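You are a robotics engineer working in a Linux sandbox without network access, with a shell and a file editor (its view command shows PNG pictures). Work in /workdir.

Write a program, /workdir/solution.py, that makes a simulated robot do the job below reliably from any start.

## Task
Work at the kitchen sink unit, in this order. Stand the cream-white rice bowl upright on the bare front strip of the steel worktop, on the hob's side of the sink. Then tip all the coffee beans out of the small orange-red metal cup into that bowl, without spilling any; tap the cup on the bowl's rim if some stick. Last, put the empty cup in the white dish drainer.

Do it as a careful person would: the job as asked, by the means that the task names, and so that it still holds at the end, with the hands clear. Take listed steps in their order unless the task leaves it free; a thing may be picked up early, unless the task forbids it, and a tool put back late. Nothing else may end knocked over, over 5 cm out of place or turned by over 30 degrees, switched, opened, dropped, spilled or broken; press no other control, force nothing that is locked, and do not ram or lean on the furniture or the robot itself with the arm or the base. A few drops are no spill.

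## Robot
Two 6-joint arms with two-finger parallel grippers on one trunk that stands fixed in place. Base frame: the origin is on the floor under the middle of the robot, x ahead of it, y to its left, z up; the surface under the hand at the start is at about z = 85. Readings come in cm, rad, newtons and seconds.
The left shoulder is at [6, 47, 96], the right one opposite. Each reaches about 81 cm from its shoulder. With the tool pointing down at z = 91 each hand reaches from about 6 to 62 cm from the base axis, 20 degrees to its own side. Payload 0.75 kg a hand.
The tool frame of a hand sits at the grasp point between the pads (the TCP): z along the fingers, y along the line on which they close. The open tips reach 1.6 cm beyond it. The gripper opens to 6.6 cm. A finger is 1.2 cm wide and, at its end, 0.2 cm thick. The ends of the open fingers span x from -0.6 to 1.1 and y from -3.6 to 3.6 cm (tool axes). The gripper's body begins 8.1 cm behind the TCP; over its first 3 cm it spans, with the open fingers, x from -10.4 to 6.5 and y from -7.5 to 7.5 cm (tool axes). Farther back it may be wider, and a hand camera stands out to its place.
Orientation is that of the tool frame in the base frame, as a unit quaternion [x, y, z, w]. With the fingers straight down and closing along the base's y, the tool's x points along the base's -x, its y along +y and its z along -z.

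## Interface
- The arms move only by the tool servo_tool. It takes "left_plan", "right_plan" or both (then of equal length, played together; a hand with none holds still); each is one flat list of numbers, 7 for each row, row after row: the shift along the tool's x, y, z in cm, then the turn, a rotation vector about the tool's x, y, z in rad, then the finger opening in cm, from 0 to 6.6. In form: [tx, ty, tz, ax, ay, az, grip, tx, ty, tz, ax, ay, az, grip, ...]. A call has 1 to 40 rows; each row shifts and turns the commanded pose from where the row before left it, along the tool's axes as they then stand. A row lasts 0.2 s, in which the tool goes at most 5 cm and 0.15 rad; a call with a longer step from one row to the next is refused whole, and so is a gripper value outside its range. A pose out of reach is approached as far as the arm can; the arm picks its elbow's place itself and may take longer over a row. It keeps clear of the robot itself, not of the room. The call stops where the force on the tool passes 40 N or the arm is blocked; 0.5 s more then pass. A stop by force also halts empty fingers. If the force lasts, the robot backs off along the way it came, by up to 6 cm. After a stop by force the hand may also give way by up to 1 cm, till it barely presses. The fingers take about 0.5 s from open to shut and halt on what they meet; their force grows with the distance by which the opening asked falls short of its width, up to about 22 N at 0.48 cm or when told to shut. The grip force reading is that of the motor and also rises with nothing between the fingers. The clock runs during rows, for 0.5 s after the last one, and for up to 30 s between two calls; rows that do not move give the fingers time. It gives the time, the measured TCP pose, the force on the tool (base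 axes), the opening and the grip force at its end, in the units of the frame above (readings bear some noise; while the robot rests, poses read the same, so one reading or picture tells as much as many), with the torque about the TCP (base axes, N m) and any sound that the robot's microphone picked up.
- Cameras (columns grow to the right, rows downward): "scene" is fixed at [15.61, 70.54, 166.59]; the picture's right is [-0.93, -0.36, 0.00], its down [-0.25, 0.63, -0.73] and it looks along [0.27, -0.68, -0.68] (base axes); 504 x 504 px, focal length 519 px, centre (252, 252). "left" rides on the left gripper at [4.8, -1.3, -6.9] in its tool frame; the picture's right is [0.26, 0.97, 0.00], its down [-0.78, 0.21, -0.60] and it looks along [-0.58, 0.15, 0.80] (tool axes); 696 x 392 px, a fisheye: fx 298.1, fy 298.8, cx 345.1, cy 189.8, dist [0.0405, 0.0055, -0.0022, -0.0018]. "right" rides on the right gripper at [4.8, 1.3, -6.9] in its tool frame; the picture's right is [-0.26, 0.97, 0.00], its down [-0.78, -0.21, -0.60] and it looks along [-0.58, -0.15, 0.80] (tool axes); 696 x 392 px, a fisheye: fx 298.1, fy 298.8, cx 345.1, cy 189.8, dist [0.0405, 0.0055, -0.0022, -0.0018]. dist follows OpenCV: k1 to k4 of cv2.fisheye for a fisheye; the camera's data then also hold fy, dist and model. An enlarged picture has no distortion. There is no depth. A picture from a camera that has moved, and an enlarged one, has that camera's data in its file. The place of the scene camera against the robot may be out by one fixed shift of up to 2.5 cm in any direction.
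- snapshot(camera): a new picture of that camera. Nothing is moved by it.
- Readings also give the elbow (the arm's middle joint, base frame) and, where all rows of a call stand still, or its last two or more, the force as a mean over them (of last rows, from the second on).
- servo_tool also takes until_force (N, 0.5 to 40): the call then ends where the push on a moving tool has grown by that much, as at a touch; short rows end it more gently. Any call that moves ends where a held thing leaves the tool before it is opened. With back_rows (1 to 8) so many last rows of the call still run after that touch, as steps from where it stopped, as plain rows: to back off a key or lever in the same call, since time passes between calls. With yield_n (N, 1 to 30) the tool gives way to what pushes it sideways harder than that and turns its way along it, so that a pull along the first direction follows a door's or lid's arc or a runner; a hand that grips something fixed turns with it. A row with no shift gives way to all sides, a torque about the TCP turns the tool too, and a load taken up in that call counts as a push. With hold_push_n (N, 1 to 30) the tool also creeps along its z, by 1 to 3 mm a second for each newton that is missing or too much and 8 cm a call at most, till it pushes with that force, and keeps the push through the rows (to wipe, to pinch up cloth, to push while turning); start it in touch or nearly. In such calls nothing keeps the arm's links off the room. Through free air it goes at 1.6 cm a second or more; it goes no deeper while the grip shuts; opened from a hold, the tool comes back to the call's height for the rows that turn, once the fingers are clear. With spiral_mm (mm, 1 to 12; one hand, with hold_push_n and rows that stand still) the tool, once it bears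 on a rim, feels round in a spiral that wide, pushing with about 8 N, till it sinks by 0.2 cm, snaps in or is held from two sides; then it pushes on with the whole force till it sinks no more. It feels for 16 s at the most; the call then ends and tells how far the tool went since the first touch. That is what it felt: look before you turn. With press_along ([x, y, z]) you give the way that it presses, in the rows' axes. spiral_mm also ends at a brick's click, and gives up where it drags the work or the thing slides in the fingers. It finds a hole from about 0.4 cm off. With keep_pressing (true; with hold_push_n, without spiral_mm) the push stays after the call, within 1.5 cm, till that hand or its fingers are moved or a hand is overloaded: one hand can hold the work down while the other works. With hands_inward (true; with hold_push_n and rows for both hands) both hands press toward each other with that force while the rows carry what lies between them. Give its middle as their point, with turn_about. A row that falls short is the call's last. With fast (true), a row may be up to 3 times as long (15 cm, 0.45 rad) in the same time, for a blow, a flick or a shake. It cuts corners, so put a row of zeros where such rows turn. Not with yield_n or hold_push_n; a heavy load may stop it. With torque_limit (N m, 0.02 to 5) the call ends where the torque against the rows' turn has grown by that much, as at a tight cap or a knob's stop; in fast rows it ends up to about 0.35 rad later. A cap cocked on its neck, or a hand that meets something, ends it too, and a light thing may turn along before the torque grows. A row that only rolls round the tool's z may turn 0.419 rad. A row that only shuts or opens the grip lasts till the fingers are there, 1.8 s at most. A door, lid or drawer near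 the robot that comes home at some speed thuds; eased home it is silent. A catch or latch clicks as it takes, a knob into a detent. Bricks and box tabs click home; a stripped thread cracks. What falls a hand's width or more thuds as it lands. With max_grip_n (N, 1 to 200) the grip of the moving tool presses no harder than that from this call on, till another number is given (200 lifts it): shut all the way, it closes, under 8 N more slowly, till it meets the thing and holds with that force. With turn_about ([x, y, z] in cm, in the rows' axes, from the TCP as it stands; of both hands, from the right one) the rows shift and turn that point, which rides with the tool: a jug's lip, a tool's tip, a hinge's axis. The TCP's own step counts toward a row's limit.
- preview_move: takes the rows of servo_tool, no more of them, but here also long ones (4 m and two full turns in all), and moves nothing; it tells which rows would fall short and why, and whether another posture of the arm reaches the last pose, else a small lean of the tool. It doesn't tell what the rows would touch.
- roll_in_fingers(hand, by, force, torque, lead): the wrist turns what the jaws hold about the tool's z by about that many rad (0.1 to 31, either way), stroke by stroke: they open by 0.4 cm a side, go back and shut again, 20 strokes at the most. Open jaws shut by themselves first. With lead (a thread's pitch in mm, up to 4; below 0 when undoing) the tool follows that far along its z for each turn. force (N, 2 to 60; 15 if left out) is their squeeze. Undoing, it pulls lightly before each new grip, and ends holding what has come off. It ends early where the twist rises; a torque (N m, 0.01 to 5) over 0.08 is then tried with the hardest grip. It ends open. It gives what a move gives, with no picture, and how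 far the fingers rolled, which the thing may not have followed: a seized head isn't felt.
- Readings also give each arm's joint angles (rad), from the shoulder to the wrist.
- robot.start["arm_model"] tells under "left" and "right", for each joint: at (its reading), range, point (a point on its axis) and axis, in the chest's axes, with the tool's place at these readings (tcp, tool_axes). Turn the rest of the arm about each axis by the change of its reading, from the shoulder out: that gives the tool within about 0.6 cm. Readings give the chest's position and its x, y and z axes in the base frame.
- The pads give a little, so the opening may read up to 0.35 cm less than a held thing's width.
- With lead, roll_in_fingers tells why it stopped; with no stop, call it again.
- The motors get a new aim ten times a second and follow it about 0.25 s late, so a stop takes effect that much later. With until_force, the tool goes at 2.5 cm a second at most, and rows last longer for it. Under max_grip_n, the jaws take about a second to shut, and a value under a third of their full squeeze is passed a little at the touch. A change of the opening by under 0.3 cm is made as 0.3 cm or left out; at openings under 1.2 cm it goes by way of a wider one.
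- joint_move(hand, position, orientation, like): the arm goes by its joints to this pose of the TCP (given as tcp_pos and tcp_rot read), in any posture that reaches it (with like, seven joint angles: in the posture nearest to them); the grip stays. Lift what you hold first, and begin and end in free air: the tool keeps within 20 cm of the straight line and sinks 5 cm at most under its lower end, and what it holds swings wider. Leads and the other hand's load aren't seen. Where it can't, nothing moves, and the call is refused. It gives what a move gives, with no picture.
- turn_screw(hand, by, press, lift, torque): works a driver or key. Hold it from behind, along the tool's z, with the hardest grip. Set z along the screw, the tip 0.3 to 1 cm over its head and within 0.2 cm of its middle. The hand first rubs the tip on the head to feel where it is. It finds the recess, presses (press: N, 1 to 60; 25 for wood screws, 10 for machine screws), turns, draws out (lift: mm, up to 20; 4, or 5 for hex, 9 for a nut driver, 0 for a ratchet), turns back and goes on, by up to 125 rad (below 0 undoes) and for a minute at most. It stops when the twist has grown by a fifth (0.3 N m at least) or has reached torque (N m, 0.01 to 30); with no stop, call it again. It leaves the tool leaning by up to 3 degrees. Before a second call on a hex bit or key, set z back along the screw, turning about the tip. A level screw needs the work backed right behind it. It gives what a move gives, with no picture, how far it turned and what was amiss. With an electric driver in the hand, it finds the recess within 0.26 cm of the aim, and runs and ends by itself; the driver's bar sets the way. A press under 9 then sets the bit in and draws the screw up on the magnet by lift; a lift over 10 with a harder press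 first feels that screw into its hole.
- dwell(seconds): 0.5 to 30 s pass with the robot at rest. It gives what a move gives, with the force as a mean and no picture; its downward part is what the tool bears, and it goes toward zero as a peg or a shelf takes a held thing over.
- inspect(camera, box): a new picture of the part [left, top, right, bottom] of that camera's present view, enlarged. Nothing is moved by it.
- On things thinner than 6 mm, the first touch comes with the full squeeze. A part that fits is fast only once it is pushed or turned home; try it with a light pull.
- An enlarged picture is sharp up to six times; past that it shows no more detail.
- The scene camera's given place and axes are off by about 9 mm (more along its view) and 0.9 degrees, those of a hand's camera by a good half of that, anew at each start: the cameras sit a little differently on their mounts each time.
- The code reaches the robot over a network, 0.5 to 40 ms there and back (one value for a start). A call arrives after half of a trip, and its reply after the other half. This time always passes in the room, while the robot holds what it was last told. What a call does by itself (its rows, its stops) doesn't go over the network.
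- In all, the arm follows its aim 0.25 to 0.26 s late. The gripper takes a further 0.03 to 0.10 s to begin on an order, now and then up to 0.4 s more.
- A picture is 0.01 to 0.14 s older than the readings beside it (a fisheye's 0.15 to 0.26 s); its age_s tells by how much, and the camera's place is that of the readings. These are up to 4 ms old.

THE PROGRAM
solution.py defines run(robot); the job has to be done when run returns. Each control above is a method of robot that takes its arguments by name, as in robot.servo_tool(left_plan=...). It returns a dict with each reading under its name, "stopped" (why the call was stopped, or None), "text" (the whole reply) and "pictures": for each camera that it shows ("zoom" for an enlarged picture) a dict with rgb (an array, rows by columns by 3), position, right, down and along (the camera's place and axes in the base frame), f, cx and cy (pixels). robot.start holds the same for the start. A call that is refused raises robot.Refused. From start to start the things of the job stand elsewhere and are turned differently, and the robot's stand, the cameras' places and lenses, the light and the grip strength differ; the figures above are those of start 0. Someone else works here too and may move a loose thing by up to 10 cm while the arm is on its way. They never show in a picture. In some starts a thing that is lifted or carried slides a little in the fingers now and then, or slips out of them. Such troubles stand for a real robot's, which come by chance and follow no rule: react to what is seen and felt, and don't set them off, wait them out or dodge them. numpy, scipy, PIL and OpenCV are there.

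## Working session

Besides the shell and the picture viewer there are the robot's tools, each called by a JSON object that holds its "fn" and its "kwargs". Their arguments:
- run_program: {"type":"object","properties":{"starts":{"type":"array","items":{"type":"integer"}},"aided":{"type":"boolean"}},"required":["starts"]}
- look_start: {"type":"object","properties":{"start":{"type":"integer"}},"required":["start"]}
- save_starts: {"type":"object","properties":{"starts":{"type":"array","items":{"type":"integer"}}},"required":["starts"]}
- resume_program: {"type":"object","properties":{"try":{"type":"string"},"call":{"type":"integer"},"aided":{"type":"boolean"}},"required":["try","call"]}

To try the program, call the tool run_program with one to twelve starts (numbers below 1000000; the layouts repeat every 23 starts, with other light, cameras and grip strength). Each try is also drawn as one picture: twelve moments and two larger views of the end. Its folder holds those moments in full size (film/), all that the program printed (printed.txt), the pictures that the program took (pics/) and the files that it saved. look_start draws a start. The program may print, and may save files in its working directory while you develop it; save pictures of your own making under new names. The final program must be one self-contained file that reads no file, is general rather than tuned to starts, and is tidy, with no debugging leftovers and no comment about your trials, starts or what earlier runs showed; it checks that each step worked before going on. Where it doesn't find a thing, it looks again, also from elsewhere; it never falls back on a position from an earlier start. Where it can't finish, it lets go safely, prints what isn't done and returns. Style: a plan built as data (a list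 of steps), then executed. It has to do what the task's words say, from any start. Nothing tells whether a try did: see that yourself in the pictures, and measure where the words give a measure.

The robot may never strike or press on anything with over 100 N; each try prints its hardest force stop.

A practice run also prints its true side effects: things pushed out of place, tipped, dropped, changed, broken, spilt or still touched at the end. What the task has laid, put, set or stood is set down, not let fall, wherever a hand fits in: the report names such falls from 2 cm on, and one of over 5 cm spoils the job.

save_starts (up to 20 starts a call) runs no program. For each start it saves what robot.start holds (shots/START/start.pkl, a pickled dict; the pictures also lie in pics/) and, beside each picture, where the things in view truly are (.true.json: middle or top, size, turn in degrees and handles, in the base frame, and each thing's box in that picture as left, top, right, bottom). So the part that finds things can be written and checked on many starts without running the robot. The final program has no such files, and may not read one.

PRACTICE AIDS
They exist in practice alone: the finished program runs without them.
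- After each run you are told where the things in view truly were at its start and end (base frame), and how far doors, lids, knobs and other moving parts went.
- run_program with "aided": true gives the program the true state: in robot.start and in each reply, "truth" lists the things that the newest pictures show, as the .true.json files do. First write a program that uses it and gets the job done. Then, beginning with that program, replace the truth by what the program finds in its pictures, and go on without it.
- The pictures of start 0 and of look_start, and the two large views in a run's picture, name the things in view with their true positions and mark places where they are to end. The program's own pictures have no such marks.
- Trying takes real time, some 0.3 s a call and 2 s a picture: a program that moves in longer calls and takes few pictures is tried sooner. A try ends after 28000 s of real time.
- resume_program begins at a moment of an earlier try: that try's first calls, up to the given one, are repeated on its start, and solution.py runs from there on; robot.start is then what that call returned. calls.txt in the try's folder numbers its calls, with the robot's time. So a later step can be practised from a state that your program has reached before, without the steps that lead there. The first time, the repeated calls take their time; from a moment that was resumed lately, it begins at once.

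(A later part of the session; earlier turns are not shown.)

```bash
cd /workdir && cat src/15_sight.py
```

```text
# ---------------------------------------------------------------- sight

class View:
    """A picture, with the pose of its camera (axes: right, down, along)."""

    def __init__(self, picture):
        self.rgb = picture["rgb"]
        axes = np.c_[picture["right"], picture["down"], picture["along"]]
        self.pose = Pose(np.array(picture["position"], float), Rotation.from_matrix(axes).as_matrix())
        self.focal = np.array([picture["f"], picture.get("fy", picture["f"])])
        self.centre = np.array([picture["cx"], picture["cy"]])
        self.angles = np.linspace(0, 1.5, 600)
        if picture.get("model") == "fisheye":
            self.radii = self.angles * np.polyval([*picture["dist"][::-1], 1], self.angles ** 2)
        else:
            self.radii = np.tan(self.angles)

    def pixels(self, points):
        q = self.pose.to_local(points)
        radius = np.interp(np.arctan2(norm(q[..., :2]), q[..., 2]), self.angles, self.radii)
        return self.centre + self.focal * unit(q[..., :2]) * radius[..., None]

    def scale(self, place):
        """Pixels to the centimetre at a place."""
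        return self.focal[0] / norm(place - self.pose.p)

    def rays(self, pixels):
        """Directions of pixels in the camera's own axes."""
        q = (pixels - self.centre) / self.focal
        angle = np.interp(norm(q), self.radii, self.angles)
        return np.c_[unit(q) * np.sin(angle)[:, None], np.cos(angle)]

    @cached_property
    def colour(self):
        """The picture, smoothed and freed of its colour cast."""
        rgb = cv2.GaussianBlur(self.rgb.astype(np.float32), (0, 0), 0.8)
        mean = rgb.mean(2)
        neutral = (mean > 90) & (rgb.max(2) < 250) & (np.ptp(rgb, axis=2) < 0.3 * mean)
        return rgb / np.median(rgb[neutral] / mean[neutral, None], axis=0) if neutral.any() else rgb

    @cached_property
    def grey(self):
        return self.colour.mean(2)

    @cached_property
    def red(self):
        return self.colour[..., 0] - self.colour[..., 1]

    @cached_property
    def gradients(self):
        return {"grey": np.dstack(np.gradient(self.grey)[::-1]), "red": np.dstack(np.gradient(self.red)[::-1])}

    @cached_property
    def copper(self):
        """1 within the hull of each copper-coloured patch, else 0."""
        mask = (self.red > 0.23 * (self.colour[..., :2].sum(2) + 16)).astype(np.uint8)
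        mask = cv2.morphologyEx(mask, cv2.MORPH_CLOSE, np.ones((7, 7)))
        for patch in cv2.findContours(mask, cv2.RETR_EXTERNAL, cv2.CHAIN_APPROX_SIMPLE)[0]:
            cv2.fillConvexPoly(mask, cv2.convexHull(patch), 1)
        return mask.astype(np.float32)


def sample(layer, pixels):
    """A layer's values at a grid of pixels; NaN outside the picture."""
    return cv2.remap(layer, pixels.astype(np.float32), None, cv2.INTER_LINEAR, borderValue=np.nan)


def feature_matches(views):
    """Spots seen in two views: the two views' numbers and the two rays, leaving out the fingers."""
    room = (np.sort([view.grey for view in views], axis=0)[-2] > 90).astype(np.uint8)
    room = cv2.erode(room, np.ones((9, 9)))
    sift, features, matches = cv2.SIFT_create(contrastThreshold=0.015), [], []
    for view in views:
        lit = 255 * (cv2.cvtColor(view.rgb, cv2.COLOR_RGB2GRAY) / 255) ** 0.7
        spots, looks = sift.detectAndCompute(lit.astype(np.uint8), room)
        if len(spots) < 10:
            raise Trouble("a hand camera shows next to nothing")
        features.append((view.rays(np.array([s.pt for s in spots]) - 0.25), unit(np.sqrt(looks))))
    for (i, (rays_i, looks_i)), (j, (rays_j, looks_j)) in itertools.combinations(enumerate(features), 2):
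        unlike = 1 - looks_i @ looks_j.T
        best, (first, second) = unlike.argmin(1), np.partition(unlike, 1, axis=1)[:, :2].T
        sure = (first < 0.64 * second) & (unlike.argmin(0)[best] == np.arange(len(best)))
        matches.append(np.c_[np.tile([i, j], (sure.sum(), 1)), rays_i[sure], rays_j[best[sure]]])
    matches = np.unique(np.vstack(matches), axis=0)
    return *matches[:, :2].T.astype(int), matches[:, 2:5], matches[:, 5:]


def ground_grid(z):
    """Points of a level plane over the whole work area, MAP_STEP apart."""
    x, y = np.meshgrid(np.arange(10, 90, MAP_STEP), np.arange(-70, 50, MAP_STEP))
    return np.stack([x, y, np.full_like(x, z)], -1)


def peaks(score, grid, near):
    """The scores and grid points of the local maxima; within MOVE_RANGE of the pose near, if one is given."""
    tops = score == ndimage.maximum_filter(score, int(3 / MAP_STEP))
    if near:
        tops &= norm(grid[..., :2] - near.p[:2]) < MOVE_RANGE
    return zip(score[tops], grid[tops])


def search_loops(views, near, loops, heights, yaws=(0,)):
    """The three level poses at which closed rows of points best follow the pictures' edges."""
    half = int(norm(np.vstack(loops)).max() / MAP_STEP) + 2
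    options = []
    for z in heights:
        grid = ground_grid(z)
        edges = np.zeros(grid.shape[:2], complex)
        for view in views:
            dy, dx = np.nan_to_num(np.gradient(sample(view.grey, view.pixels(grid))))
            edges += (dx + 1j * dy) ** 2 / (dx * dx + dy * dy + 16)
        for yaw in yaws:
            template = np.zeros((2 * half + 1,) * 2, complex)
            for loop in (loop @ rot_z(yaw).T for loop in loops):
                along = unit(np.roll(loop, -1, 0) - np.roll(loop, 1, 0))
                columns, rows = np.round(half - loop[:, :2] / MAP_STEP).astype(int).T
                np.add.at(template, (rows, columns), (along[:, 1] + 1j * along[:, 0]) ** 2)
            score = ndimage.gaussian_filter(fftconvolve(edges, template, "same").real, 0.7)
            options += [(merit, place, yaw) for merit, place in peaks(score, grid, near) if merit > 0]
    return [Pose(place, rot_z(yaw)) for _, place, yaw in sorted(options, key=lambda option: -option[0])[:3]]


def search_cup(views, near):
    """The upright pose, if any, at which the pictures' copper patches overlap the most."""
    grid = ground_grid(WORKTOP_Z + 3)
    votes = sum(np.nan_to_num(sample(view.copper, view.pixels(grid))) for view in views)
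    place = best_of(top for top in peaks(ndimage.gaussian_filter(votes, 2 / MAP_STEP), grid, near) if top[0] > 0.1)
    return [] if place is None else [Pose(at_height(place, WORKTOP_Z + CUP_HEIGHT), np.eye(3))]


def fit_outline(views, outline, guess, spread, layer="grey"):
    """Shift and turn a thing till its outline lies on the pictures' edges.

    outline(eye) gives points and their neighbours along the outline, in the thing's own frame.
    spread is how far the guess may be out: cm along, then degrees about, its three axes.
    Gives the support (the share of the outline that the best three views bear out) and the pose.
    """
    def posed(x):
        return Pose(guess.to_world(x[:3] * spread[:3]), guess.R @ turn(np.radians(x[3:] * spread[3:])))

    def misses(x):
        pose = posed(x)
        return [((view.pixels(pose.to_world(points)) - seen) * across).sum(1)
                for view, points, seen, across in edges]

    def cost(x):
        miss = np.concatenate(misses(x)) / (reach * 3)
        return np.r_[miss / np.sqrt(1 + miss ** 2), x]

    x, spread = np.zeros(6), np.array(spread, float)
    for reach in [r for r in (2.0, 1.4, 1.0, 0.6, 0.35, 0.25) if r <= max(1.0, spread[0])]:
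        edges, counts = [], []
        for view in views:
            pose = posed(x)
            points, neighbours = outline(pose.to_local(view.pose.p))
            at = view.pixels(pose.to_world(points))
            across = unit(view.pixels(pose.to_world(neighbours)) - at)[:, ::-1] * (-1, 1)
            across *= np.sign(((at - at.mean(0)) * across).sum(1, keepdims=True))
            width = max(3, int(reach * view.scale(pose.p)))
            steps = np.arange(-width, width + 0.1, 0.5)
            rise = sample(view.gradients[layer], at[:, None] + steps[:, None] * across[:, None])
            outward, along = ((rise * way[:, None]).sum(2) for way in (across, across[:, ::-1] * (-1, 1)))
            slope = np.nan_to_num((np.abs(outward) if layer == "grey" else -outward) - 2 * np.abs(along))
            strength = np.sqrt(np.maximum(slope, 0)) * (1 - 0.5 * (steps / width) ** 2)
            pick = strength.argmax(1)
            clear = (slope[np.arange(len(at)), pick] > 1.2) & (np.abs(steps[pick]) < width)
            edges.append((view, points[clear], (at + steps[pick, None] * across)[clear], across[clear]))
            counts.append(len(points))
        x = least_squares(cost, x, max_nfev=12).x
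    pose = posed(x)
    shares = [(np.abs(miss) < max(1.0, 0.1 * view.scale(pose.p))).sum() / count
              for view, miss, count in zip(views, misses(x), counts)]
    return np.mean(sorted(shares)[-3:]), pose


def loops_outline(loops):
    """The outline of a thing that shows the same closed loops from every side."""
    points, neighbours = np.vstack(loops), np.vstack([np.roll(loop, -1, 0) for loop in loops])
    return lambda eye: (points, neighbours)


def cup_outline(eye):
    """The cup's silhouette as seen from eye. The cup's frame is at the middle of its mouth."""
    rim, foot = ring(CUP_RIM_R), ring(CUP_FOOT_R, -CUP_HEIGHT)
    facing = ((eye - rim) * ring(1, (CUP_FOOT_R - CUP_RIM_R) / CUP_HEIGHT)).sum(1) > 0
    pairs = [(loop[shows], np.roll(loop, -1, 0)[shows])
             for loop, shows in ((rim, facing != (eye[2] > 0)), (foot, facing != (eye[2] < -CUP_HEIGHT)))]
    for k in np.flatnonzero(facing != np.roll(facing, 1)):
        side = np.linspace(rim[k], foot[k], 20)
        pairs.append((side[1:-1], side[2:]))
    return tuple(map(np.vstack, zip(*pairs)))


def drainer_loops():
    outside = rounded_box(DRAINER_OUTSIDE)
    outside[:, 0] += np.sign(outside[:, 0]) * DRAINER_TAB[0] * (np.abs(outside[:, 1]) < DRAINER_TAB[1])
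    return [outside, rounded_box(DRAINER_INSIDE)]


class Looks(NamedTuple):
    """How a thing is told in pictures."""
    outline: Callable
    search: Callable
    spread: tuple
    layer: str
    least_support: float
    toppled: Pose = None    # how it lies on its side, about the point of the floor under its middle

    def fit(self, views, guesses, spread):
        """The support and the pose of the best fit from these guesses; (0, None) if none is borne out."""
        fits = (fit_outline(views, self.outline, guess, spread, self.layer) for guess in guesses)
        return max((fit for fit in fits if fit[0] >= self.least_support), key=lambda fit: fit[0], default=(0, None))

    def find(self, views, near=None):
        """The thing's pose anywhere in the views, or about the pose near; None if it isn't seen."""
        guesses = self.search(views, near)
        support, pose = self.fit(views, guesses + [near] if near else guesses, self.spread)
        if self.toppled and support < 0.7:
            fallen = [Pose(flat(guess.p), rot_z(yaw)).then(self.toppled)
                      for guess in guesses[:2] for yaw in range(0, 360, 30)]
            lying_support, lying = self.fit(views, fallen, (2, 2, 1, 12, 12, 0))
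            if lying_support > max(support, self.least_support) + 0.1:
                return lying
        return pose


def looks_of_loops(loops, heights, yaws, spread, least_support, toppled=None):
    search = partial(search_loops, loops=loops, heights=heights, yaws=yaws)
    return Looks(loops_outline(loops), search, spread, "grey", least_support, toppled)


LOOKS = {
    "hob": looks_of_loops([ring(HOB_RING_R, count=160)], [HOB_TOP_Z], [0], (1, 1, 1, 2, 2, 0), 0.48),
    "drainer": looks_of_loops(drainer_loops(), [DRAINER_TOP_Z], range(-90, 90, 3), (1, 1, 1, 1, 1, 3), 0.25),
    "bowl": looks_of_loops([ring(BOWL_RIM_R, count=120)], np.add((WORKTOP_Z, DRAINER_FLOOR_Z), BOWL_HEIGHT), [0],
                           (1, 1, 0.7, 2, 2, 0), 0.52, Pose((WORKTOP_Z + BOWL_HEIGHT + 0.4) * UP, rot_y(45))),
    "cup": Looks(cup_outline, search_cup, (2, 2, 0.5, 4, 4, 0), "red", 0.42,
                 Pose(np.array([CUP_HEIGHT / 2, 0, WORKTOP_Z + CUP_RIM_R + 0.4]), rot_y(83))),
}


def bowl_in_fingers(view, tool, held):
    """The pose of the pinched bowl, which may have slid down the fingers and swung; None if unclear."""
    rim, options = held.to_world(ring(BOWL_RIM_R, count=160)), []
    shows = rim[:, 0] > -1.5
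    outline = rim[shows], np.roll(rim, -1, 0)[shows]
    for slide, swing in itertools.product((0, 0.8, 1.6, 2.4), (0, 15)):
        guess = tool.then(Pose(slide * UP, turn([np.radians(swing) * np.sign(held.p[1]), 0, 0])))
        support, pose = fit_outline([view], lambda eye: outline, guess, (0.3, 0.15, 0.4, 3, 4, 0))
        if support > 0.45:
            options.append((support - slide / 30 - swing / 300, pose.then(held)))
    return best_of(options)


def cup_in_fingers(view, tool, held):
    """The pose of the gripped cup, which may have slid and swung between the pads; None if unclear."""
    guesses = [tool.then(held).backed(-slide) for slide in (0, -1, 1.2, 2.4)]
    return LOOKS["cup"].fit([view], guesses, (2, 0.4, 2, 4, 10, 0))[1]


def share_unmoved(before, now, points):
    """The share of the edges within the points' outline that two views of a fixed camera have alike."""
    within = np.zeros(before.grey.shape, np.uint8)
    cv2.fillConvexPoly(within, cv2.convexHull(before.pixels(points).astype(np.int32)), 1)
    old, new = (np.stack(np.gradient(view.grey), -1) for view in (before, now))
    edges = (within > 0) & (norm(old) > 6)
    return (norm(new - old) < 0.4 * norm(old))[edges].sum() / max(edges.sum(), 200)


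def cup_box(view, expected):
    """The box [left, top, right, bottom] round the copper patch that lies where the cup is expected."""
    count, _, stats, middles = cv2.connectedComponentsWithStats(view.copper.astype(np.uint8))
    pixel, size = view.pixels(expected), CUP_RIM_R * view.scale(expected)
    middle = best_of((stats[k, cv2.CC_STAT_AREA], middles[k]) for k in range(1, count)
                     if norm(middles[k] - pixel) < 3 * size and stats[k, cv2.CC_STAT_AREA] > size ** 2)
    if middle is None:
        raise Trouble("the other hand does not see the cup")
    half = ZOOM_MARGIN * size
    middle = np.clip(middle, half, np.array(view.rgb.shape[1::-1]) - half - 1)
    return [int(v) for v in (*(middle - half), *(middle + half))]


def beans_in_mouth(zoom):
    """Whether an enlarged picture of the cup's mouth shows dark, dull patches on the copper inside it."""
    cm = len(zoom.rgb) / (2 * ZOOM_MARGIN * CUP_RIM_R)
    depth = ndimage.distance_transform_edt(zoom.copper) - 0.35 * cm
    inside = depth > 0
    if np.pi * depth.max() ** 2 < max(0.78 * inside.sum(), 10 * cm ** 2):
        raise Trouble("the other hand does not see the whole of the cup's mouth")
    red, bright = (cv2.GaussianBlur(layer, (0, 0), 0.05 * cm) for layer in (zoom.red, zoom.colour[..., 0]))
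    dull = (red < 0.2 * ndimage.maximum_filter(red, int(0.6 * cm))) & (red < 0.55 * bright) & (bright < 130)
    return (dull & inside).sum() > 0.05 * cm ** 2


def beans_in_bowl(view, bowl):
    """Whether a picture from above shows a dark heap on the bowl's floor."""
    floor = bowl.to_world([ring(radius, 1.2 - BOWL_HEIGHT) for radius in np.linspace(0.3, 2.5, 8)])
    return (sample(view.grey, view.pixels(floor)) < 50).mean() > 0.15
```

```bash
cd /workdir && cat src/30_kitchen.py
```

```text
# ---------------------------------------------------------------- planning

def cup_grip(lean=CUP_GRIP_LEAN):
    """The tool's pose in the cup's frame."""
    return Pose(-CUP_GRIP_DEPTH * UP, tool_axes(0, lean))


def bowl_grip(roll, lean=BOWL_WALL_LEAN):
    """The tool's pose in the bowl's frame."""
    return Pose(np.array(PINCH_POINT), tool_axes(0, lean, roll))


SQUARE_GRIP = cup_grip().inverse()


def spun(pose, yaw):
    """The pose turned about its own z."""
    return Pose(pose.p, pose.R @ rot_z(yaw))


def holding(held, place, axes):
    """The tool pose with these axes at which the middle of the held vessel's mouth is at place."""
    return Pose(place - axes @ held.p, axes)


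def levelled(held, pose):
    """The tool pose, turned just so far that the held vessel is upright."""
    return Pose(pose.p, turn_between(pose.then(held).R[:, 2], UP) @ pose.R)


def grip_lean(held):
    """The lean of the tool at which the cup, held at this pose in the tool frame, is upright."""
    return angle_between(held.R[:, 2], -UP)


def above(pose):
    """Where the hand comes from to set a thing down at this pose, and goes after letting go."""
    return pose.backed(3).lifted(8.5)


def pour_pose(bowl, held, axes):
    """The tool pose with these axes at which the cup's lip hangs just over the bowl's middle."""
    tool = Pose(np.zeros(3), axes)
    cup = tool.then(held)
    mouth, angle = cup.R[:, 2], tilt(cup)
    lip = cup.p + CUP_RIM_R * unit(mouth[2] * mouth - UP) * min(1, angle / 50)
    place = bowl.p - lip + unit(flat(mouth)) * np.interp(angle, [0, 60, 100], [0, 0.5, -0.8])
    hang = min(lowest(cup, SHELLS["cup"]), lowest(tool, FINGERTIPS))
    return Pose(at_height(place, bowl.p[2] + np.interp(angle, [0, 60, 90], [1.5, 1.1, 0.9]) - hang), axes)


def pour_path(bowl, held, yaw, way):
    """25 poses that turn the cup over: a half roll with the fingers going down, then a swing up."""
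    upright = grip_lean(held)
    rolls = np.r_[np.linspace(0, 180, 13), np.full(12, 180)]
    sinking = np.interp(rolls[:13], [0, 45, 90, 135, 180], [1, 0.58, 0.36, 0.27, 0.22]) * upright
    leans = np.r_[sinking, np.linspace(sinking[-1], min(POUR_TILT - upright, 78), 13)[1:]]
    return [pour_pose(bowl, held, tool_axes(yaw, lean, way * roll)) for lean, roll in zip(leans, rolls)]


def tap_pose(bowl, held, axes):
    """The tool pose with these axes at which the overturned cup's side lies on the bowl's rim."""
    cup = Pose(np.zeros(3), axes).then(held)
    mouth = cup.R[:, 2]
    side = cup.p - 2.2 * mouth + np.interp(2.2, [0, CUP_HEIGHT], [CUP_RIM_R, CUP_FOOT_R]) * unit(mouth[2] * mouth - UP)
    return Pose(bowl.p - BOWL_RIM_R * unit(flat(mouth)) - side, axes)


class Kitchen:
    """Where the things were last seen, and the poses in which an arm can work on them.

    A plan that the arm cannot reach, or that has no room, comes out as None.
    """

    def __init__(self):
        self.at = {}

    @property
    def strip(self):
        """The middle of the worktop's front strip."""
        return at_height(self.at["hob"].p[:2] + STRIP_FROM_HOB, WORKTOP_Z)

    def on_strip(self, bowl):
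        off = np.abs(bowl.p - self.strip - BOWL_HEIGHT * UP)
        return all(off < (*STRIP_LEEWAY, 1.5)) and tilt(bowl) < UPRIGHT_TILT

    def in_drainer(self, place):
        return rounded_box_distance(self.at["drainer"].to_local([place]), DRAINER_INSIDE)[0] < -1

    def floor_under(self, place):
        return DRAINER_FLOOR_Z if self.in_drainer(place) else WORKTOP_Z

    def room(self, points, poses, *vessels, under_rim=0.0):
        """How far points that ride through the poses keep off the tap, the drainer and the named vessels.

        Low points may go by under_rim beneath the drainer's overhanging rim.
        """
        points = np.vstack([pose.to_world(points) for pose in poses])
        q = self.at["drainer"].to_local(points)
        inside = -rounded_box_distance(q, DRAINER_INSIDE) + 0.2 * np.clip(q[:, 2], -9, 0)
        outside = rounded_box_distance(q, np.add(DRAINER_OUTSIDE, (DRAINER_TAB[0], 0, 0)))
        outside += under_rim * (q[:, 2] < -3)
        gaps = [clearance(np.maximum(inside, outside), q[:, 2] - 0.2)]
        q = points - self.at["hob"].p - SPOUT_FROM_HOB
        gaps.append(clearance(np.maximum(-q[:, 0], np.abs(q[:, 1]) - 5), q[:, 2]))
        for name in vessels:
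            q = points - self.at[name].p
            gaps.append(clearance(norm(q[:, :2]) - (BOWL_RIM_R if name == "bowl" else CUP_RIM_R), q[:, 2]))
        return min(gaps)

    def way_out(self, name):
        """The level shift that draws a vessel on the worktop out from under the drainer's rim."""
        thing = self.at[name]
        lack = 0 if self.in_drainer(thing.p) else max(0.0, 1.5 - self.room(SHELLS[name], [thing]))
        return lack * unit(flat(thing.p - self.at["drainer"].p))

    def viewpoint(self, arm, target, distance, direction=-UP, yaws=range(-120, 121, 15), leans=range(-20, 51, 5)):
        """A pose from which a free part of the hand's picture shows the target, about along direction."""
        hand, options = arm.body(OPEN), []
        for pixel in PIXELS_BESIDE_CUP if arm.load else FREE_PIXELS:
            sight = arm.sight(pixel)
            for axes in itertools.starmap(tool_axes, itertools.product(yaws, leans)):
                along = axes @ sight
                pose = Pose(target - distance * along - axes @ arm.mount.p, axes)
                farther = max(0.0, TRAVEL_Z + 1.5 * bool(arm.load) - pose.p[2]) / max(-along[2], 0.1)
                pose = pose.shifted(-farther * along)
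                slack = arm.slack(pose)
                if slack > 0 and farther < 12 and self.room(hand, [pose]) > 1:
                    awkward = angle_between(along, direction) / 25 + abs(arm.joints(pose)[5]) / 200 + farther / 8
                    options.append((min(slack, 2) - awkward, pose))
        return best_of(options)

    def pinch(self, arm):
        """The pose in which the fingers straddle the bowl's rim, and the bowl's pose in the tool then."""
        hand, bowl, options = arm.body(OPENING["bowl"]), self.at["bowl"], []
        for yaw, lean, roll in itertools.product(range(-180, 180, 10), (19, 23, 27, 35, 45), (-90, 90)):
            pose = spun(bowl, yaw).then(bowl_grip(roll, lean))
            slack = arm.slack(pose, pose.backed(8))
            if slack > 0 and lowest(pose, hand) > self.floor_under(bowl.p) + 2 and pose.R[2, 2] < -0.6:
                if (room := self.room(hand, [pose, pose.backed(4)], "cup")) > 0.4:
                    awkward = abs(lean - BOWL_WALL_LEAN) / 15 + abs(arm.joints(pose)[5]) / 300 + 0.3 * (roll * arm.sign < 0)
                    options.append((0.7 * min(slack, 2) + min(room, 2) - awkward, (pose, bowl_grip(roll).inverse())))
        return best_of(options)

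    def setting(self, arm, spot, pinch, held):
        """The pose that stands the bowl on the spot, if it is carried there from the pinch."""
        hand, start, options = arm.body(OPENING["bowl"]), levelled(held, pinch.backed(5).at_least(CARRY_Z)), []
        for swing in range(-90, 91, 10):
            pose = holding(held, spot.p, rot_z(swing) @ start.R)
            slack = arm.slack(pose, *line(start, above(pose).at_least(CARRY_Z), 8, 0.3)[1:])
            if slack > 0 and (room := self.room(hand, [pose], "cup")) > 1:
                options.append((min(slack, 4) + min(room, 3) - abs(swing) / 60, pose))
        return best_of(options)

    def bowl_move(self, arm, pourers):
        """Pinch, held pose and setting pose that bring the bowl to where one of the pourers can fill it."""
        pinch, spots = self.pinch(arm), []
        for dx, dy in itertools.product((0, -1.5), range(-24, 25, 2)):
            spot = Pose(self.strip + (dx, dy, BOWL_HEIGHT), np.eye(3))
            apart, room = norm(flat(spot.p - self.at["cup"].p)), self.room(ring(BOWL_RIM_R), [spot])
            if pinch and apart > 12 and room > 0.8:
                spots.append((0.5 * min(apart, 20) + 0.4 * min(room, 4) - abs(dy) / 10 - abs(dx) / 3, spot))
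        for least_slack in (1.5, 0):
            for _, spot in sorted(spots, key=lambda option: -option[0]):
                if any(self.pour(pourer, spot, SQUARE_GRIP, least_slack) for pourer in pourers):
                    if setting := self.setting(arm, spot, *pinch):
                        return *pinch, setting
        return None

    def cup_grasp(self, arm):
        """The pose in which the fingers lie on either side of the cup, and the cup's pose in the tool then."""
        hand, cup, options = arm.body(OPEN), self.at["cup"], []
        for yaw, lean in itertools.product(range(-180, 180, 5), (CUP_GRIP_LEAN, CUP_GRIP_LEAN - 10)):
            pose = spun(cup, yaw).then(cup_grip(lean))
            slack = arm.slack(pose, pose.backed(8), pose.at_least(TRAVEL_Z), pose.backed(8).at_least(TRAVEL_Z))
            if slack > 0 and lowest(pose, hand) > self.floor_under(cup.p) + 0.3:
                if (room := self.room(hand, [pose, pose.backed(4), pose.backed(8)], "bowl", under_rim=2.5)) > 0.6:
                    awkward = abs(bearing(pose.R[:, 2])) / 60 + (CUP_GRIP_LEAN - lean) / 5 + 4 * abs(pose.R[2, 1])
                    options.append((min(slack, 3) + min(room, 3) - awkward, (pose, cup_grip(lean).inverse())))
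        return best_of(options)

    def pour(self, arm, bowl, held, least_slack=0):
        """The bearing of the hand and the way of its roll for a pour into this bowl."""
        hand, options = np.vstack([arm.body(OPEN), held.to_world(SHELLS["cup"])]), []
        if norm(bowl.p - arm.shoulder) > arm.upper + arm.fore + arm.hand / 2:
            return None
        for yaw, way in itertools.product(range(-90, 91, 10), (-1, 1)):
            path = pour_path(bowl, held, yaw, way)[::2]
            slack = arm.slack(*path)
            if slack > least_slack and (room := self.room(hand, path)) > 0.8:
                options.append((min(slack, 4) + min(room, 3) - abs(yaw) / 40, (yaw, way)))
        return best_of(options)

    def tap(self, arm, bowl, held, path):
        """The pose that lays the cup on the rim, tipped as nearly as may be as at the end of the pour."""
        taps = (tap_pose(bowl, held, pose.R) for pose in path[:-7:-1])
        return next((tap for tap in taps if arm.slack(tap) > 0 and self.room(arm.body(arm.gap), [tap], "bowl") > 0.6), None)

    def showing(self, arm, viewer, held, slope, aside):
        """Poses in which one hand tips the cup's mouth toward the camera of the other.

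        The line of sight rises by slope, and keeps at least the angle aside off the holding hand.
        """
        place = np.array([self.strip[0] - 1, 9 * arm.sign, CARRY_Z])
        facing = np.array([0, -arm.sign * cos(slope), sin(slope)])
        opening = rot_y(max(0.0, aside - grip_lean(held))) @ held.R[:, 2]
        shown, seeing = [], []
        for yaw in range(-150, 151, 10):
            axes = tool_axes(yaw, grip_lean(held))
            pose = holding(held, place, turn_between(axes @ opening, facing) @ axes)
            if abs(yaw) <= 90 and lowest(pose, arm.body(OPEN)) > DRAINER_TOP_Z + 1.5:
                shown.append((min(arm.slack(pose), 3) - abs(yaw) / 100, pose))
            sight = viewer.sight(FREE_PIXELS[0])
            axes = turn_between(tool_axes(yaw, 0) @ sight, -facing) @ tool_axes(yaw, 0)
            pose = Pose(place + 30 * facing - axes @ viewer.mount.p, axes)
            seeing.append((viewer.slack(pose), pose))
        return best_of(shown), best_of(seeing)

    def stowage(self, arm, held):
        """The pose that stands the cup on the drainer's floor with the hand clear of its walls."""
        hand, options = np.vstack([arm.body(OPEN), held.to_world(SHELLS["cup"])]), []
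        for yaw, nod in itertools.product(range(-90, 91, 10), (0, 7)):
            axes = tool_axes(yaw, grip_lean(held) - nod)
            for u, w in itertools.product(np.arange(-7.5, 7.6, 1.5), np.arange(-4.5, 4.6, 1.5)):
                mouth = at_height(self.at["drainer"].to_world([u, w, 0]), DRAINER_FLOOR_Z + CUP_HEIGHT)
                pose = holding(held, mouth, axes)
                slack = arm.slack(pose, above(pose))
                if slack > 0 and (room := self.room(hand, [pose, *line(pose, above(pose), 4, 1)[:2]])) > 0.5:
                    options.append((0.6 * min(slack, 2) + min(room, 3) - nod / 20 - abs(yaw) / 200, pose))
        return best_of(options)
```

```bash
cd /workdir && cat src/40_job.py
```

```text
# ---------------------------------------------------------------- the job

class Job:
    """The steps of the job, and what is known of its progress."""

    def __init__(self, robot):
        self.robot, self.kitchen = robot, Kitchen()
        self.arm, self.idle = Arm(robot, "left"), Arm(robot, "right")
        self.seen = set()           # the things that were seen in their place since last handled
        self.scene_before = None    # the scene camera's view when the drainer was last found
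        self.held = None            # the load's pose in the tool frame
        self.taken_at = None        # the tool's pose where its load was picked up
        self.setting = None         # the tool's pose where it is to set the bowl down
        self.showings = itertools.cycle(SHOWINGS)
        self.surveyed = self.poured = self.cup_empty = self.bowl_filled = False

    # What holds.

    def bowl_stands(self):
        return "bowl" in self.seen and self.kitchen.on_strip(self.kitchen.at["bowl"])

    def cup_stowed(self):
        return self.poured and "cup" in self.seen and self.kitchen.in_drainer(self.kitchen.at["cup"].p)

    def hands_clear(self):
        return all(arm.parked() and not arm.load for arm in (self.arm, self.idle))

    # Looking.

    def note(self, name, pose):
        """Keep a sighting. A slight lean is taken for true of the cup alone, which may stand on a lip."""
        level = name != "cup" and tilt(pose) < UPRIGHT_TILT
        self.kitchen.at[name] = Pose(pose.p, rot_z(bearing(pose.R[:, 0]))) if level else pose
        self.seen.add(name)

    def scene(self):
        return View(self.robot.snapshot(camera="scene")["pictures"]["scene"])

    def find_round(self, *names, calibrating=False):
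        """Let the hand look round, and seek the things about where they last were, else anywhere."""
        if "drainer" in names:
            self.scene_before = self.scene()
        views = self.arm.look_round()
        if calibrating:
            self.arm.calibrate(views)
        for name in names:
            self.seen.discard(name)
            last = self.kitchen.at.get(name)
            if found := (last and LOOKS[name].find(views, last)) or LOOKS[name].find(views):
                self.note(name, found)

    def make_out(self, name, viewpoints, go):
        """Look from one viewpoint after another till the thing is told; a moved one takes three views."""
        last, views = self.kitchen.at[name], []
        self.seen.discard(name)
        for viewpoint in filter(None, viewpoints):
            go(viewpoint)
            views.append(self.arm.look())
            found = LOOKS[name].find(views, last)
            if found and (len(views) >= 3 or tilt(found) < UPRIGHT_TILT and norm(found.p - last.p) < 2.5):
                self.note(name, found)
                break
        return name in self.seen

    def locate(self, name):
        """Find the bowl or the cup afresh: from above, else from the sides, else from all round."""
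        ways = (20, (0, 0, -1)), (30, (0, 0.6, -1)), (30, (0, -0.6, -1)), (30, (0.8, 0, -1))
        viewpoints = (self.kitchen.viewpoint(self.arm, self.kitchen.at[name].p, distance, np.array(direction))
                      for distance, direction in ways)
        if not self.make_out(name, viewpoints, self.arm.travel):
            self.find_round(name)
        self.require(name in self.seen, f"see the {name}")

    def drainer_stayed(self):
        """Whether the scene camera shows the drainer as before; if not, it is found afresh."""
        outline = self.kitchen.at["drainer"].to_world(drainer_loops()[0])
        if share_unmoved(self.scene_before, self.scene(), outline) > 0.25:
            return True
        self.find_round("drainer")
        self.require("drainer" in self.seen, "see the drainer")
        return False

    def check_grip(self):
        """See how the load now sits in the fingers."""
        view = self.arm.look()
        tool = view.pose.then(self.arm.mount.inverse())
        in_fingers = bowl_in_fingers if self.arm.load == "bowl" else cup_in_fingers
        if load := in_fingers(view, tool, self.held):
            self.held = tool.inverse().then(load)

    def beans_in_cup(self):
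        """Show the cup's inside to the other hand's camera."""
        shown, seeing = self.kitchen.showing(self.arm, self.idle, self.held, *next(self.showings))
        if not shown:
            raise Trouble("the cup cannot be shown to the other hand")
        self.arm.travel(shown)
        try:
            self.idle.travel(seeing)
            box = cup_box(self.idle.look(), self.arm.pose.then(self.held).p)
            return beans_in_mouth(View(self.robot.inspect(camera=self.idle.side, box=box)["pictures"]["zoom"]))
        finally:
            self.idle.park()

    # Handling.

    def require(self, plan, what):
        """Pass a plan on; where this arm has none, the work goes over to the other."""
        if not plan:
            self.surveyed = False
            raise Trouble(f"the {self.arm.side} arm has no way to {what}")
        return plan

    def pick_up(self, name, grasp, held):
        """Close in on a thing, aiming anew at each stop; grip it, and lift it a little."""
        arm, thing = self.arm, self.kitchen.at[name]
        hold = thing.to_local(grasp.p)
        arm.travel(grasp.backed(8))
        arm.grip = OPENING[name]
        for back in (8, 4.5):
            arm.track([grasp.backed(back)], rows=2)
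            _, seen = LOOKS[name].fit([arm.look()], [thing], (0.6, 0.6, 0.6, 3, 3, 0))
            if not seen or norm(seen.p - thing.p) > 1.5:
                raise Trouble(f"the {name} is no longer where it was")
            thing, grasp = seen, Pose(seen.to_world(hold), grasp.R)
        arm.track([grasp], rows=2, step=0.8)
        arm.settle()
        self.seen.discard(name)
        arm.set_grip(0)
        arm.load, self.held, self.taken_at = name, held, grasp.shifted(self.kitchen.way_out(name))
        arm.move(grasp.lifted(1), self.taken_at.lifted(1.5), self.taken_at.lifted(3), step=0.6)

    def set_down(self, pose, leeway):
        """From above the pose, lower the load till it stands, at most leeway too high; let go and draw back."""
        arm, name, place = self.arm, self.arm.load, pose.then(self.held).p
        self.check_grip()
        pose = holding(self.held, place, pose.R)
        hang = min(lowest(pose.then(self.held), SHELLS[name]), lowest(pose, arm.body(OPEN)))
        too_high = arm.lower_to_touch(pose.lifted(self.kitchen.floor_under(place) - hang))
        if too_high > leeway:
            arm.move(above(pose), step=1.2, rest=4)
            raise Trouble(f"the {name} met something {too_high:.1f} cm above where it should stand")
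        self.kitchen.at[name], arm.load = Pose(arm.pose.then(self.held).p, np.eye(3)), None
        arm.set_grip(OPENING[name])
        arm.move(arm.aim.lifted(2), above(arm.aim).lifted(1), step=1.2, rest=4)
        arm.settle(1.0)
        arm.grip = OPEN

    def put_back(self):
        """Set down what the hand holds where it was picked up; if it has swung, with the hand steeper."""
        if self.arm.load:
            level = levelled(self.held, self.taken_at)
            steeper = level.R[2, 2] < self.taken_at.R[2, 2] and self.arm.slack(level, above(level)) > 0
            pose = level if steeper else self.taken_at
            self.arm.move(self.arm.aim.at_least(CARRY_Z), above(pose).at_least(CARRY_Z), above(pose))
            self.set_down(pose, 4)

    def check_cup_hold(self):
        """Set the cup back down, to be gripped anew, if it has swung or slid far in the fingers."""
        self.check_grip()
        if abs(grip_lean(self.held) - CUP_GRIP_LEAN) > 20 or self.held.inverse().p[2] < 1.5 - CUP_HEIGHT:
            self.put_back()
            raise Trouble("the cup has shifted too far in the fingers")

    def recover(self):
        """After a trouble: take note of a lost load, and bring an empty hand up into free air."""
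        arm = self.arm
        if arm.load and arm.gap < LEAST_GAP[arm.load]:
            place = at_height(arm.pose.then(self.held).p, self.kitchen.at[arm.load].p[2])
            self.kitchen.at[arm.load], arm.load = Pose(place, np.eye(3)), None
        if not arm.load:
            arm.grip = max(arm.grip, OPENING["bowl"])
            arm.move(arm.aim.at_least(TRAVEL_Z), step=1.2, rest=3)
            arm.grip = OPEN

    # The steps.

    def survey(self):
        """Change to the other arm, and let it look round to find its own errors and the things."""
        self.put_back()
        self.arm, self.idle = self.idle, self.arm
        self.idle.park()
        self.find_round(*LOOKS, calibrating=True)
        if missing := [name for name in LOOKS if name not in self.kitchen.at]:
            raise Trouble(f"the {self.arm.side} hand did not see the " + " or the ".join(missing))
        self.surveyed = True

    def take_bowl(self):
        arm, kitchen, last = self.arm, self.kitchen, self.kitchen.at["bowl"]
        self.put_back()
        if "cup" not in self.seen:
            self.locate("cup")
        self.locate("bowl")
        if self.bowl_stands():
            return
        if norm(kitchen.at["bowl"].p - last.p) > 1.5:
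            self.drainer_stayed()
        pourers = [one for one in (arm, self.idle) if kitchen.cup_grasp(one) and kitchen.stowage(one, SQUARE_GRIP)]
        pinch, held, self.setting = self.require(kitchen.bowl_move(arm, pourers), "move the bowl")
        self.pick_up("bowl", pinch, held)
        arm.move(levelled(held, arm.goal.backed(5).at_least(CARRY_Z)), step=1.5, rest=3)
        arm.settle(1.0)
        self.check_grip()
        if lowest(arm.goal.then(self.held), SHELLS["bowl"]) < DRAINER_TOP_Z + 1.5:
            self.put_back()
            raise Trouble("the bowl has slid down the fingers")

    def stand_bowl(self):
        over = above(self.setting)
        try:
            self.arm.move(self.arm.goal.at_least(CARRY_Z), over.at_least(CARRY_Z), over, swing=0.08)
            self.set_down(self.setting, 2.5)
        except Trouble:
            if self.arm.gap >= LEAST_GAP["bowl"]:
                self.seen.discard("cup")
                self.put_back()
            raise
        self.locate("bowl")
        if not self.bowl_stands():
            raise Trouble("the bowl does not stand upright on the strip")

    def take_cup(self):
        arm, kitchen = self.arm, self.kitchen
        self.locate("cup")
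        if self.cup_stowed():
            return
        if not self.poured and tilt(kitchen.at["cup"]) > 45:
            raise Trouble("the cup has fallen over with the beans in it")
        if not self.cup_empty:
            self.require(kitchen.pour(arm, kitchen.at["bowl"], SQUARE_GRIP), "pour into the bowl")
        self.require(kitchen.stowage(arm, SQUARE_GRIP), "reach into the drainer")
        self.pick_up("cup", *self.require(kitchen.cup_grasp(arm), "grip the cup"))
        self.check_grip()

    def aim_at_bowl(self):
        """Carry the cup, nearly upright, to where the bowl shows beside it, and see where that is now."""
        arm, bowl = self.arm, self.kitchen.at["bowl"]
        yaw, _ = self.require(self.kitchen.pour(arm, bowl, self.held), "pour into the bowl")
        yaws, leans = yaw + np.arange(-30, 31, 10), grip_lean(self.held) - np.array([15, 20, 25])
        viewpoints = (self.kitchen.viewpoint(arm, bowl.p, distance, -UP, yaws + turned, leans)
                      for distance, turned in ((20, 0), (30, 0), (30, 45), (30, -45)))
        arm.move(arm.goal.at_least(TRAVEL_Z), step=1.2)
        self.make_out("bowl", viewpoints, partial(arm.move, step=1.5, swing=0.08))
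        if not self.bowl_stands():
            raise Trouble("the bowl is no longer to be seen standing on the strip")

    def pour(self, tap=False):
        """Turn the cup over above the bowl, allowing for how it sits in the fingers, and turn it back."""
        arm = self.arm
        self.aim_at_bowl()
        self.check_cup_hold()
        bowl = self.kitchen.at["bowl"]
        style = self.kitchen.pour(arm, bowl, self.held)
        if not style:
            self.put_back()
            raise Trouble("the cup cannot be poured as it is held")
        passed = pour_path(bowl, self.held, *style)[:1]
        arm.move(passed[0].lifted(2.5), step=1.5, swing=0.08)
        try:
            for first, last, swing in ((0, 7, 0.1), (7, 13, 0.1), (13, 19, 0.03), (19, 25, 0.03)):
                self.check_grip()
                leg = pour_path(bowl, self.held, *style)[first:last]
                passed += leg
                arm.track(leg, swing=swing)
            arm.send([], rest=8)
            self.poured = True
            if tap:
                self.tap(bowl, passed)
        finally:
            if arm.gap >= LEAST_GAP["cup"]:
                arm.move(*[pose.lifted(2) for pose in reversed(passed)])

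    def tap(self, bowl, path):
        """Knock the overturned cup's side on the bowl's rim, so lightly that the bowl does not tip."""
        arm = self.arm
        self.check_grip()
        touch = self.kitchen.tap(arm, bowl, self.held, path)
        if not touch:
            raise Trouble("there is no room to tap the cup on the rim")
        arm.track([arm.goal.lifted(1), touch.lifted(3), touch.lifted(1.5)])
        arm.settle()
        raised = arm.aim
        arm.send([raised.lifted(by) for stroke in (1.3, 1.5, 1.7) for by in (-stroke, -stroke, 1.5, 0, 0)])
        arm.track([touch.lifted(3)])

    def empty_cup(self):
        self.check_cup_hold()
        self.cup_empty = not self.beans_in_cup()
        if not self.cup_empty:
            self.pour(tap=True)

    def stow_cup(self):
        arm = self.arm
        self.check_grip()
        pose = self.require(self.kitchen.stowage(arm, self.held), "set the cup in the drainer")
        over = above(pose)
        arm.travel(over.shifted(-8 * unit(flat(over.p - arm.shoulder))).at_least(CARRY_Z))
        if not self.drainer_stayed():
            return
        arm.move(over)
        self.set_down(pose, 1.8)
        self.locate("cup")
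        if not self.cup_stowed():
            raise Trouble("the cup is not in the drainer")

    def check_bowl(self):
        self.locate("bowl")
        self.bowl_filled = beans_in_bowl(self.arm.look(), self.kitchen.at["bowl"])
        if not self.bowl_filled:
            raise Trouble("the bowl shows no beans")

    def withdraw(self):
        self.put_back()
        self.arm.park()
        self.idle.park()


class Step(NamedTuple):
    name: str
    action: Callable
    done: Callable
    vital: bool = True      # whether the later steps have to wait for this one


PLAN = [
    Step("find the things", Job.survey, lambda job: job.surveyed),
    Step("take the bowl", Job.take_bowl, lambda job: job.arm.load == "bowl" or job.bowl_stands()),
    Step("stand the bowl on the front strip", Job.stand_bowl, Job.bowl_stands),
    Step("take the cup", Job.take_cup, lambda job: job.arm.load == "cup" or job.cup_stowed()),
    Step("tip the beans into the bowl", Job.pour, lambda job: job.poured),
    Step("get the last bean out of the cup", Job.empty_cup, lambda job: job.cup_empty, vital=False),
    Step("put the cup in the drainer", Job.stow_cup, Job.cup_stowed),
    Step("see the beans in the bowl", Job.check_bowl, lambda job: job.bowl_filled, vital=False),
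    Step("draw the hands back", Job.withdraw, Job.hands_clear),
]
TRIES = 5


def attempt(job, name, action):
    """Run an action; on trouble say so and get the hand out of it."""
    try:
        action(job)
    except (Trouble, ValueError, cv2.error) as trouble:
        print(f"Trouble, trying to {name}: {trouble}.")
        if action is not Job.recover:
            attempt(job, "get clear", Job.recover)


def run(robot):
    """Keep working on the first step of the plan that does not hold, till all do or one runs out of tries."""
    job, tries = Job(robot), Counter()
    while True:
        step = next((step for step in PLAN if not step.done(job) and (step.vital or tries[step] < TRIES)), None)
        if step is None or tries[step] == TRIES:
            break
        tries[step] += 1
        attempt(job, step.name, step.action)
    if not job.hands_clear():
        attempt(job, "let go", Job.withdraw)
    undone = [step.name for step in PLAN if not step.done(job)]
    print("Not done: " + "; ".join(undone) + "." if undone else "The job is done.")
```

```bash
cd /workdir/dev && cat ed.py z1.py z2.py && cat hooks.py && cat v.sh
```

```text
def sub(p,*pairs):
    p='/workdir/src/'+p;s=open(p).read()
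    for a,b in zip(pairs[::2],pairs[1::2]):
        assert s.count(a)==1,(p,a,s.count(a))
        s=s.replace(a,b)
    open(p,'w').write(s)
def between(p,a,b,new):
    p='/workdir/src/'+p;s=open(p).read();i=s.index(a);j=s.index(b,i) if b else len(s)
    open(p,'w').write(s[:i]+new+s[j:])
from b3 import *
from scipy import ndimage
Z=[]
for r in sorted(glob.glob('/workdir/runs/0*')):
    if not os.path.exists(r+'/log.pkl'): continue
    try: L=load(r)
    except Exception: continue
    for k,e in enumerate(L):
        if isinstance(e,dict) and e.get('cam')=='zoom' and 'beans_in_cup' in e['tag']: img(e);e['pic'].pop('png',None);Z.append((r.split('/')[-1]+':%d'%k,e['pic']))
pickle.dump(Z,open('/workdir/dev/zooms_all.pkl','wb'));print(len(Z))
for n,p in Z:
    try: r=S.beans_in_mouth(S.View(p))
    except S.Trouble: r='T'
    if r: print(n,r)
from b3 import *
from scipy import ndimage
from sheet import sheet
Z=pickle.load(open('/workdir/dev/zooms_all.pkl','rb'));old=pickle.load(open('/tmp/zooms.pkl','rb'));print([n for n,p in old])
want=['015_start2:27','015_start20:27','015_start20:43','015_start7:27','017_start20:29','017_start44:29','017_start44:38','020_start14:62','020_start15:29','021_start10:39','021_start13:47','021_start13:54','021_start13:64','021_start13:71','021_start13:81']
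ims=[];lab=[]
for n,p in Z:
    if n not in want: continue
    zoom=S.View(p);cm=len(zoom.rgb)/(2*S.ZOOM_MARGIN*S.CUP_RIM_R)
    depth=ndimage.distance_transform_edt(zoom.copper)-0.35*cm;inside=depth>0
    red,bright=(cv2.GaussianBlur(l,(0,0),0.05*cm) for l in (zoom.red,zoom.colour[...,0]))
    around=ndimage.maximum_filter(red,int(0.6*cm))
    dull=(red<0.2*around)&(red<0.55*bright)&(bright<130)&inside
    im=(255*(p['rgb']/255)**0.5).astype(np.uint8)
    cv2.drawContours(im,cv2.findContours(dull.astype(np.uint8),0,1)[0],-1,(0,255,0),1)
    print(n,'area %.2f'%(dull.sum()/cm**2),'red',np.percentile(red[dull],[10,50,90]),'bright',np.percentile(bright[dull],[10,50,90]),'around',np.percentile(around[dull],[10,50,90]))
    ims.append(im[130:570,130:570]);lab.append(n)
sheet(ims,'/tmp/s.png',5,0.75,lab)


# ======== development hooks (not part of the program)
import pickle, sys, time, traceback
np.set_printoptions(precision=2,suppress=True,linewidth=220)
DEV={'truth':{}, 'log':[], 'trace':[], 'job':None, 'calls':0,'t':0}
def trace(*a): DEV['trace'].append(' '.join(str(x) for x in a))
def dev_truth(reply):
    for t in reply.get('truth') or []: DEV['truth'][t['name']]=t
def T(name):
    for k,t in DEV['truth'].items():
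        if name in k: return t
    return {}
def dev_where():
    f=sys._getframe();names=[]
    while f:
        if isinstance(f.f_locals.get('self'),(Job,Arm)) and f.f_code.co_name not in('send','look') and not f.f_code.co_name.startswith(('<','dev')): names.append(f.f_code.co_name)
        f=f.f_back
    return '/'.join(names[::-1])
class Proxy:
    def __init__(s,r): s.r=r;s.start=r.start;s.Refused=r.Refused;dev_truth(r.start)
    def servo_tool(s,**k):
        reply=s.r.servo_tool(**k);dev_truth(reply);DEV['calls']+=1;DEV['t']=reply['t'];job=DEV['job']
        h='left' if 'left_plan' in k else 'right';arm=job.arm if job.arm.side==h else job.idle
        arm.read(reply)
        ex=[l for l in reply['text'].split('\n') if not l.startswith(('stops so far','left_','right_','chest','t:','right joints','left joints'))]
        b,c=T('rice bowl'),T('bean cup')
        trace(DEV['calls'],h[0],reply['t'],dev_where(),'p',arm.pose.p,'-goal',arm.pose.p-arm.goal.p,'F',np.round(reply[h+'_wrist_force']),'gap',arm.gap,ex or '','B',b.get('centre'),b.get('tilt'),'C',c.get('centre'),c.get('tilt'))
        return reply
    def pic(s,reply):
        dev_truth(reply);DEV['calls']+=1;job=DEV['job']
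        pic=dict(list(reply['pictures'].values())[0]);rgb=pic.pop('rgb');pic['png']=cv2.imencode('.png',rgb)[1].tobytes()
        DEV['log'].append(dict(tag=dev_where(),pic=pic,cam=list(reply['pictures'])[0],truth=dict(DEV['truth']),at={k:tuple(v) for k,v in job.kitchen.at.items()},held=job.held and tuple(job.held),
            arms={a.side:dict(offsets=a.offsets,mount=tuple(a.mount),told=tuple(a.told_mount),pose=tuple(a.pose),gap=a.gap) for a in (job.arm,job.idle)}))
        trace(DEV['calls'],'PIC',len(DEV['log'])-1,dev_where());return reply
    def snapshot(s,**k): return s.pic(s.r.snapshot(**k))
    def inspect(s,**k): return s.pic(s.r.inspect(**k))
def dev_wrap(cls,name,after):
    old=getattr(cls,name) if cls else globals()[name]
    def dev_new(*a,**k):
        t=time.process_time();r=old(*a,**k);after(r,time.process_time()-t,*a,**k);return r
    setattr(cls,name,dev_new) if cls else globals().__setitem__(name,dev_new)
dev_wrap(Job,'__init__',lambda r,t,job,robot:DEV.__setitem__('job',job))
dev_wrap(None,'fit_outline',lambda r,t,views,o,guess,*a:r[0]>0.35 and trace('      fit',r[1].p,'tilt %.0f'%tilt(r[1]),'shift',r[1].p-guess.p,'support %.2f'%r[0]))
dev_wrap(Job,'note',lambda r,t,job,name,pose:trace('      NOTE',name,pose.p,'tilt %.0f'%tilt(pose),'true',T({'hob':'worktop','cup':'bean cup','bowl':'rice bowl'}.get(name,name)).get('top' if name=='hob' else 'centre')))
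dev_wrap(Job,'check_grip',lambda r,t,job:trace('      HELD',job.arm.load,job.held.p,'lean %.0f'%grip_lean(job.held),'tilt %.0f'%tilt(job.arm.pose.then(job.held)),'mid',job.arm.pose.then(job.held).to_world([0,0,-2.9 if job.arm.load=='bowl' else -2.55]),'true',*[T('rice bowl' if job.arm.load=='bowl' else 'bean cup').get(k) for k in ('centre','tilt')]))
dev_wrap(Arm,'calibrate',lambda r,t,arm,v:trace('      CAL',arm.offsets,arm.mount.p-arm.told_mount.p,'%.1fs'%t))
def dev_pose(x): return (x.p,'%.0f/%.0f'%(bearing(x.R[:,2]),angle_between(x.R[:,2],-UP)))
for _n in ('bowl_move','cup_grasp','pour','stowage','tap'):
    dev_wrap(Kitchen,_n,lambda r,t,k,arm,*a,_n=_n:trace('      PLAN',_n,arm.side,'%.1fs'%t,dev_pose(r) if isinstance(r,Pose) else r if r is None or _n=='pour' else [dev_pose(x) for x in r[::2]]))
dev_wrap(Arm,'lower_to_touch',lambda r,t,arm,p:trace('      TOUCH %.2f'%r))
dev_wrap(None,'beans_in_mouth',lambda r,t,*a:trace('      BEANS_IN_CUP',r))
dev_wrap(None,'beans_in_bowl',lambda r,t,view,bowl:trace('      BEANS_IN_BOWL',r,np.percentile(sample(view.grey,view.pixels(bowl.to_world([ring(radius,1.2-BOWL_HEIGHT) for radius in np.linspace(0.3,2.5,8)]))),[5,15,30,50,90])))
_print=print
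def print(*a): trace('>>>',*a);_print(*a)
_run=run
def run(robot):
    try: _run(Proxy(robot))
    except Exception: print(traceback.format_exc())
    finally:
        pickle.dump(DEV['log'],open('log.pkl','wb'));open('trace.txt','w').write('\n'.join(DEV['trace'])+'\n')
dev_wrap(None,'share_unmoved',lambda r,t,*a:trace('      UNMOVED %.2f'%r))
#!/bin/bash
# v.sh run [from-pattern] [lines]
sed -e 's/np.float64//g; s/array//g; s/the readings are from after.*one.//; s/  */ /g; s/\[ /[/g' /workdir/runs/$1/trace.txt | grep -v "survey/look_round" | awk -v p="${2:-.}" '$0~p{f=1} f' | head -${3:-60} | cut -c1-${4:-200}
```

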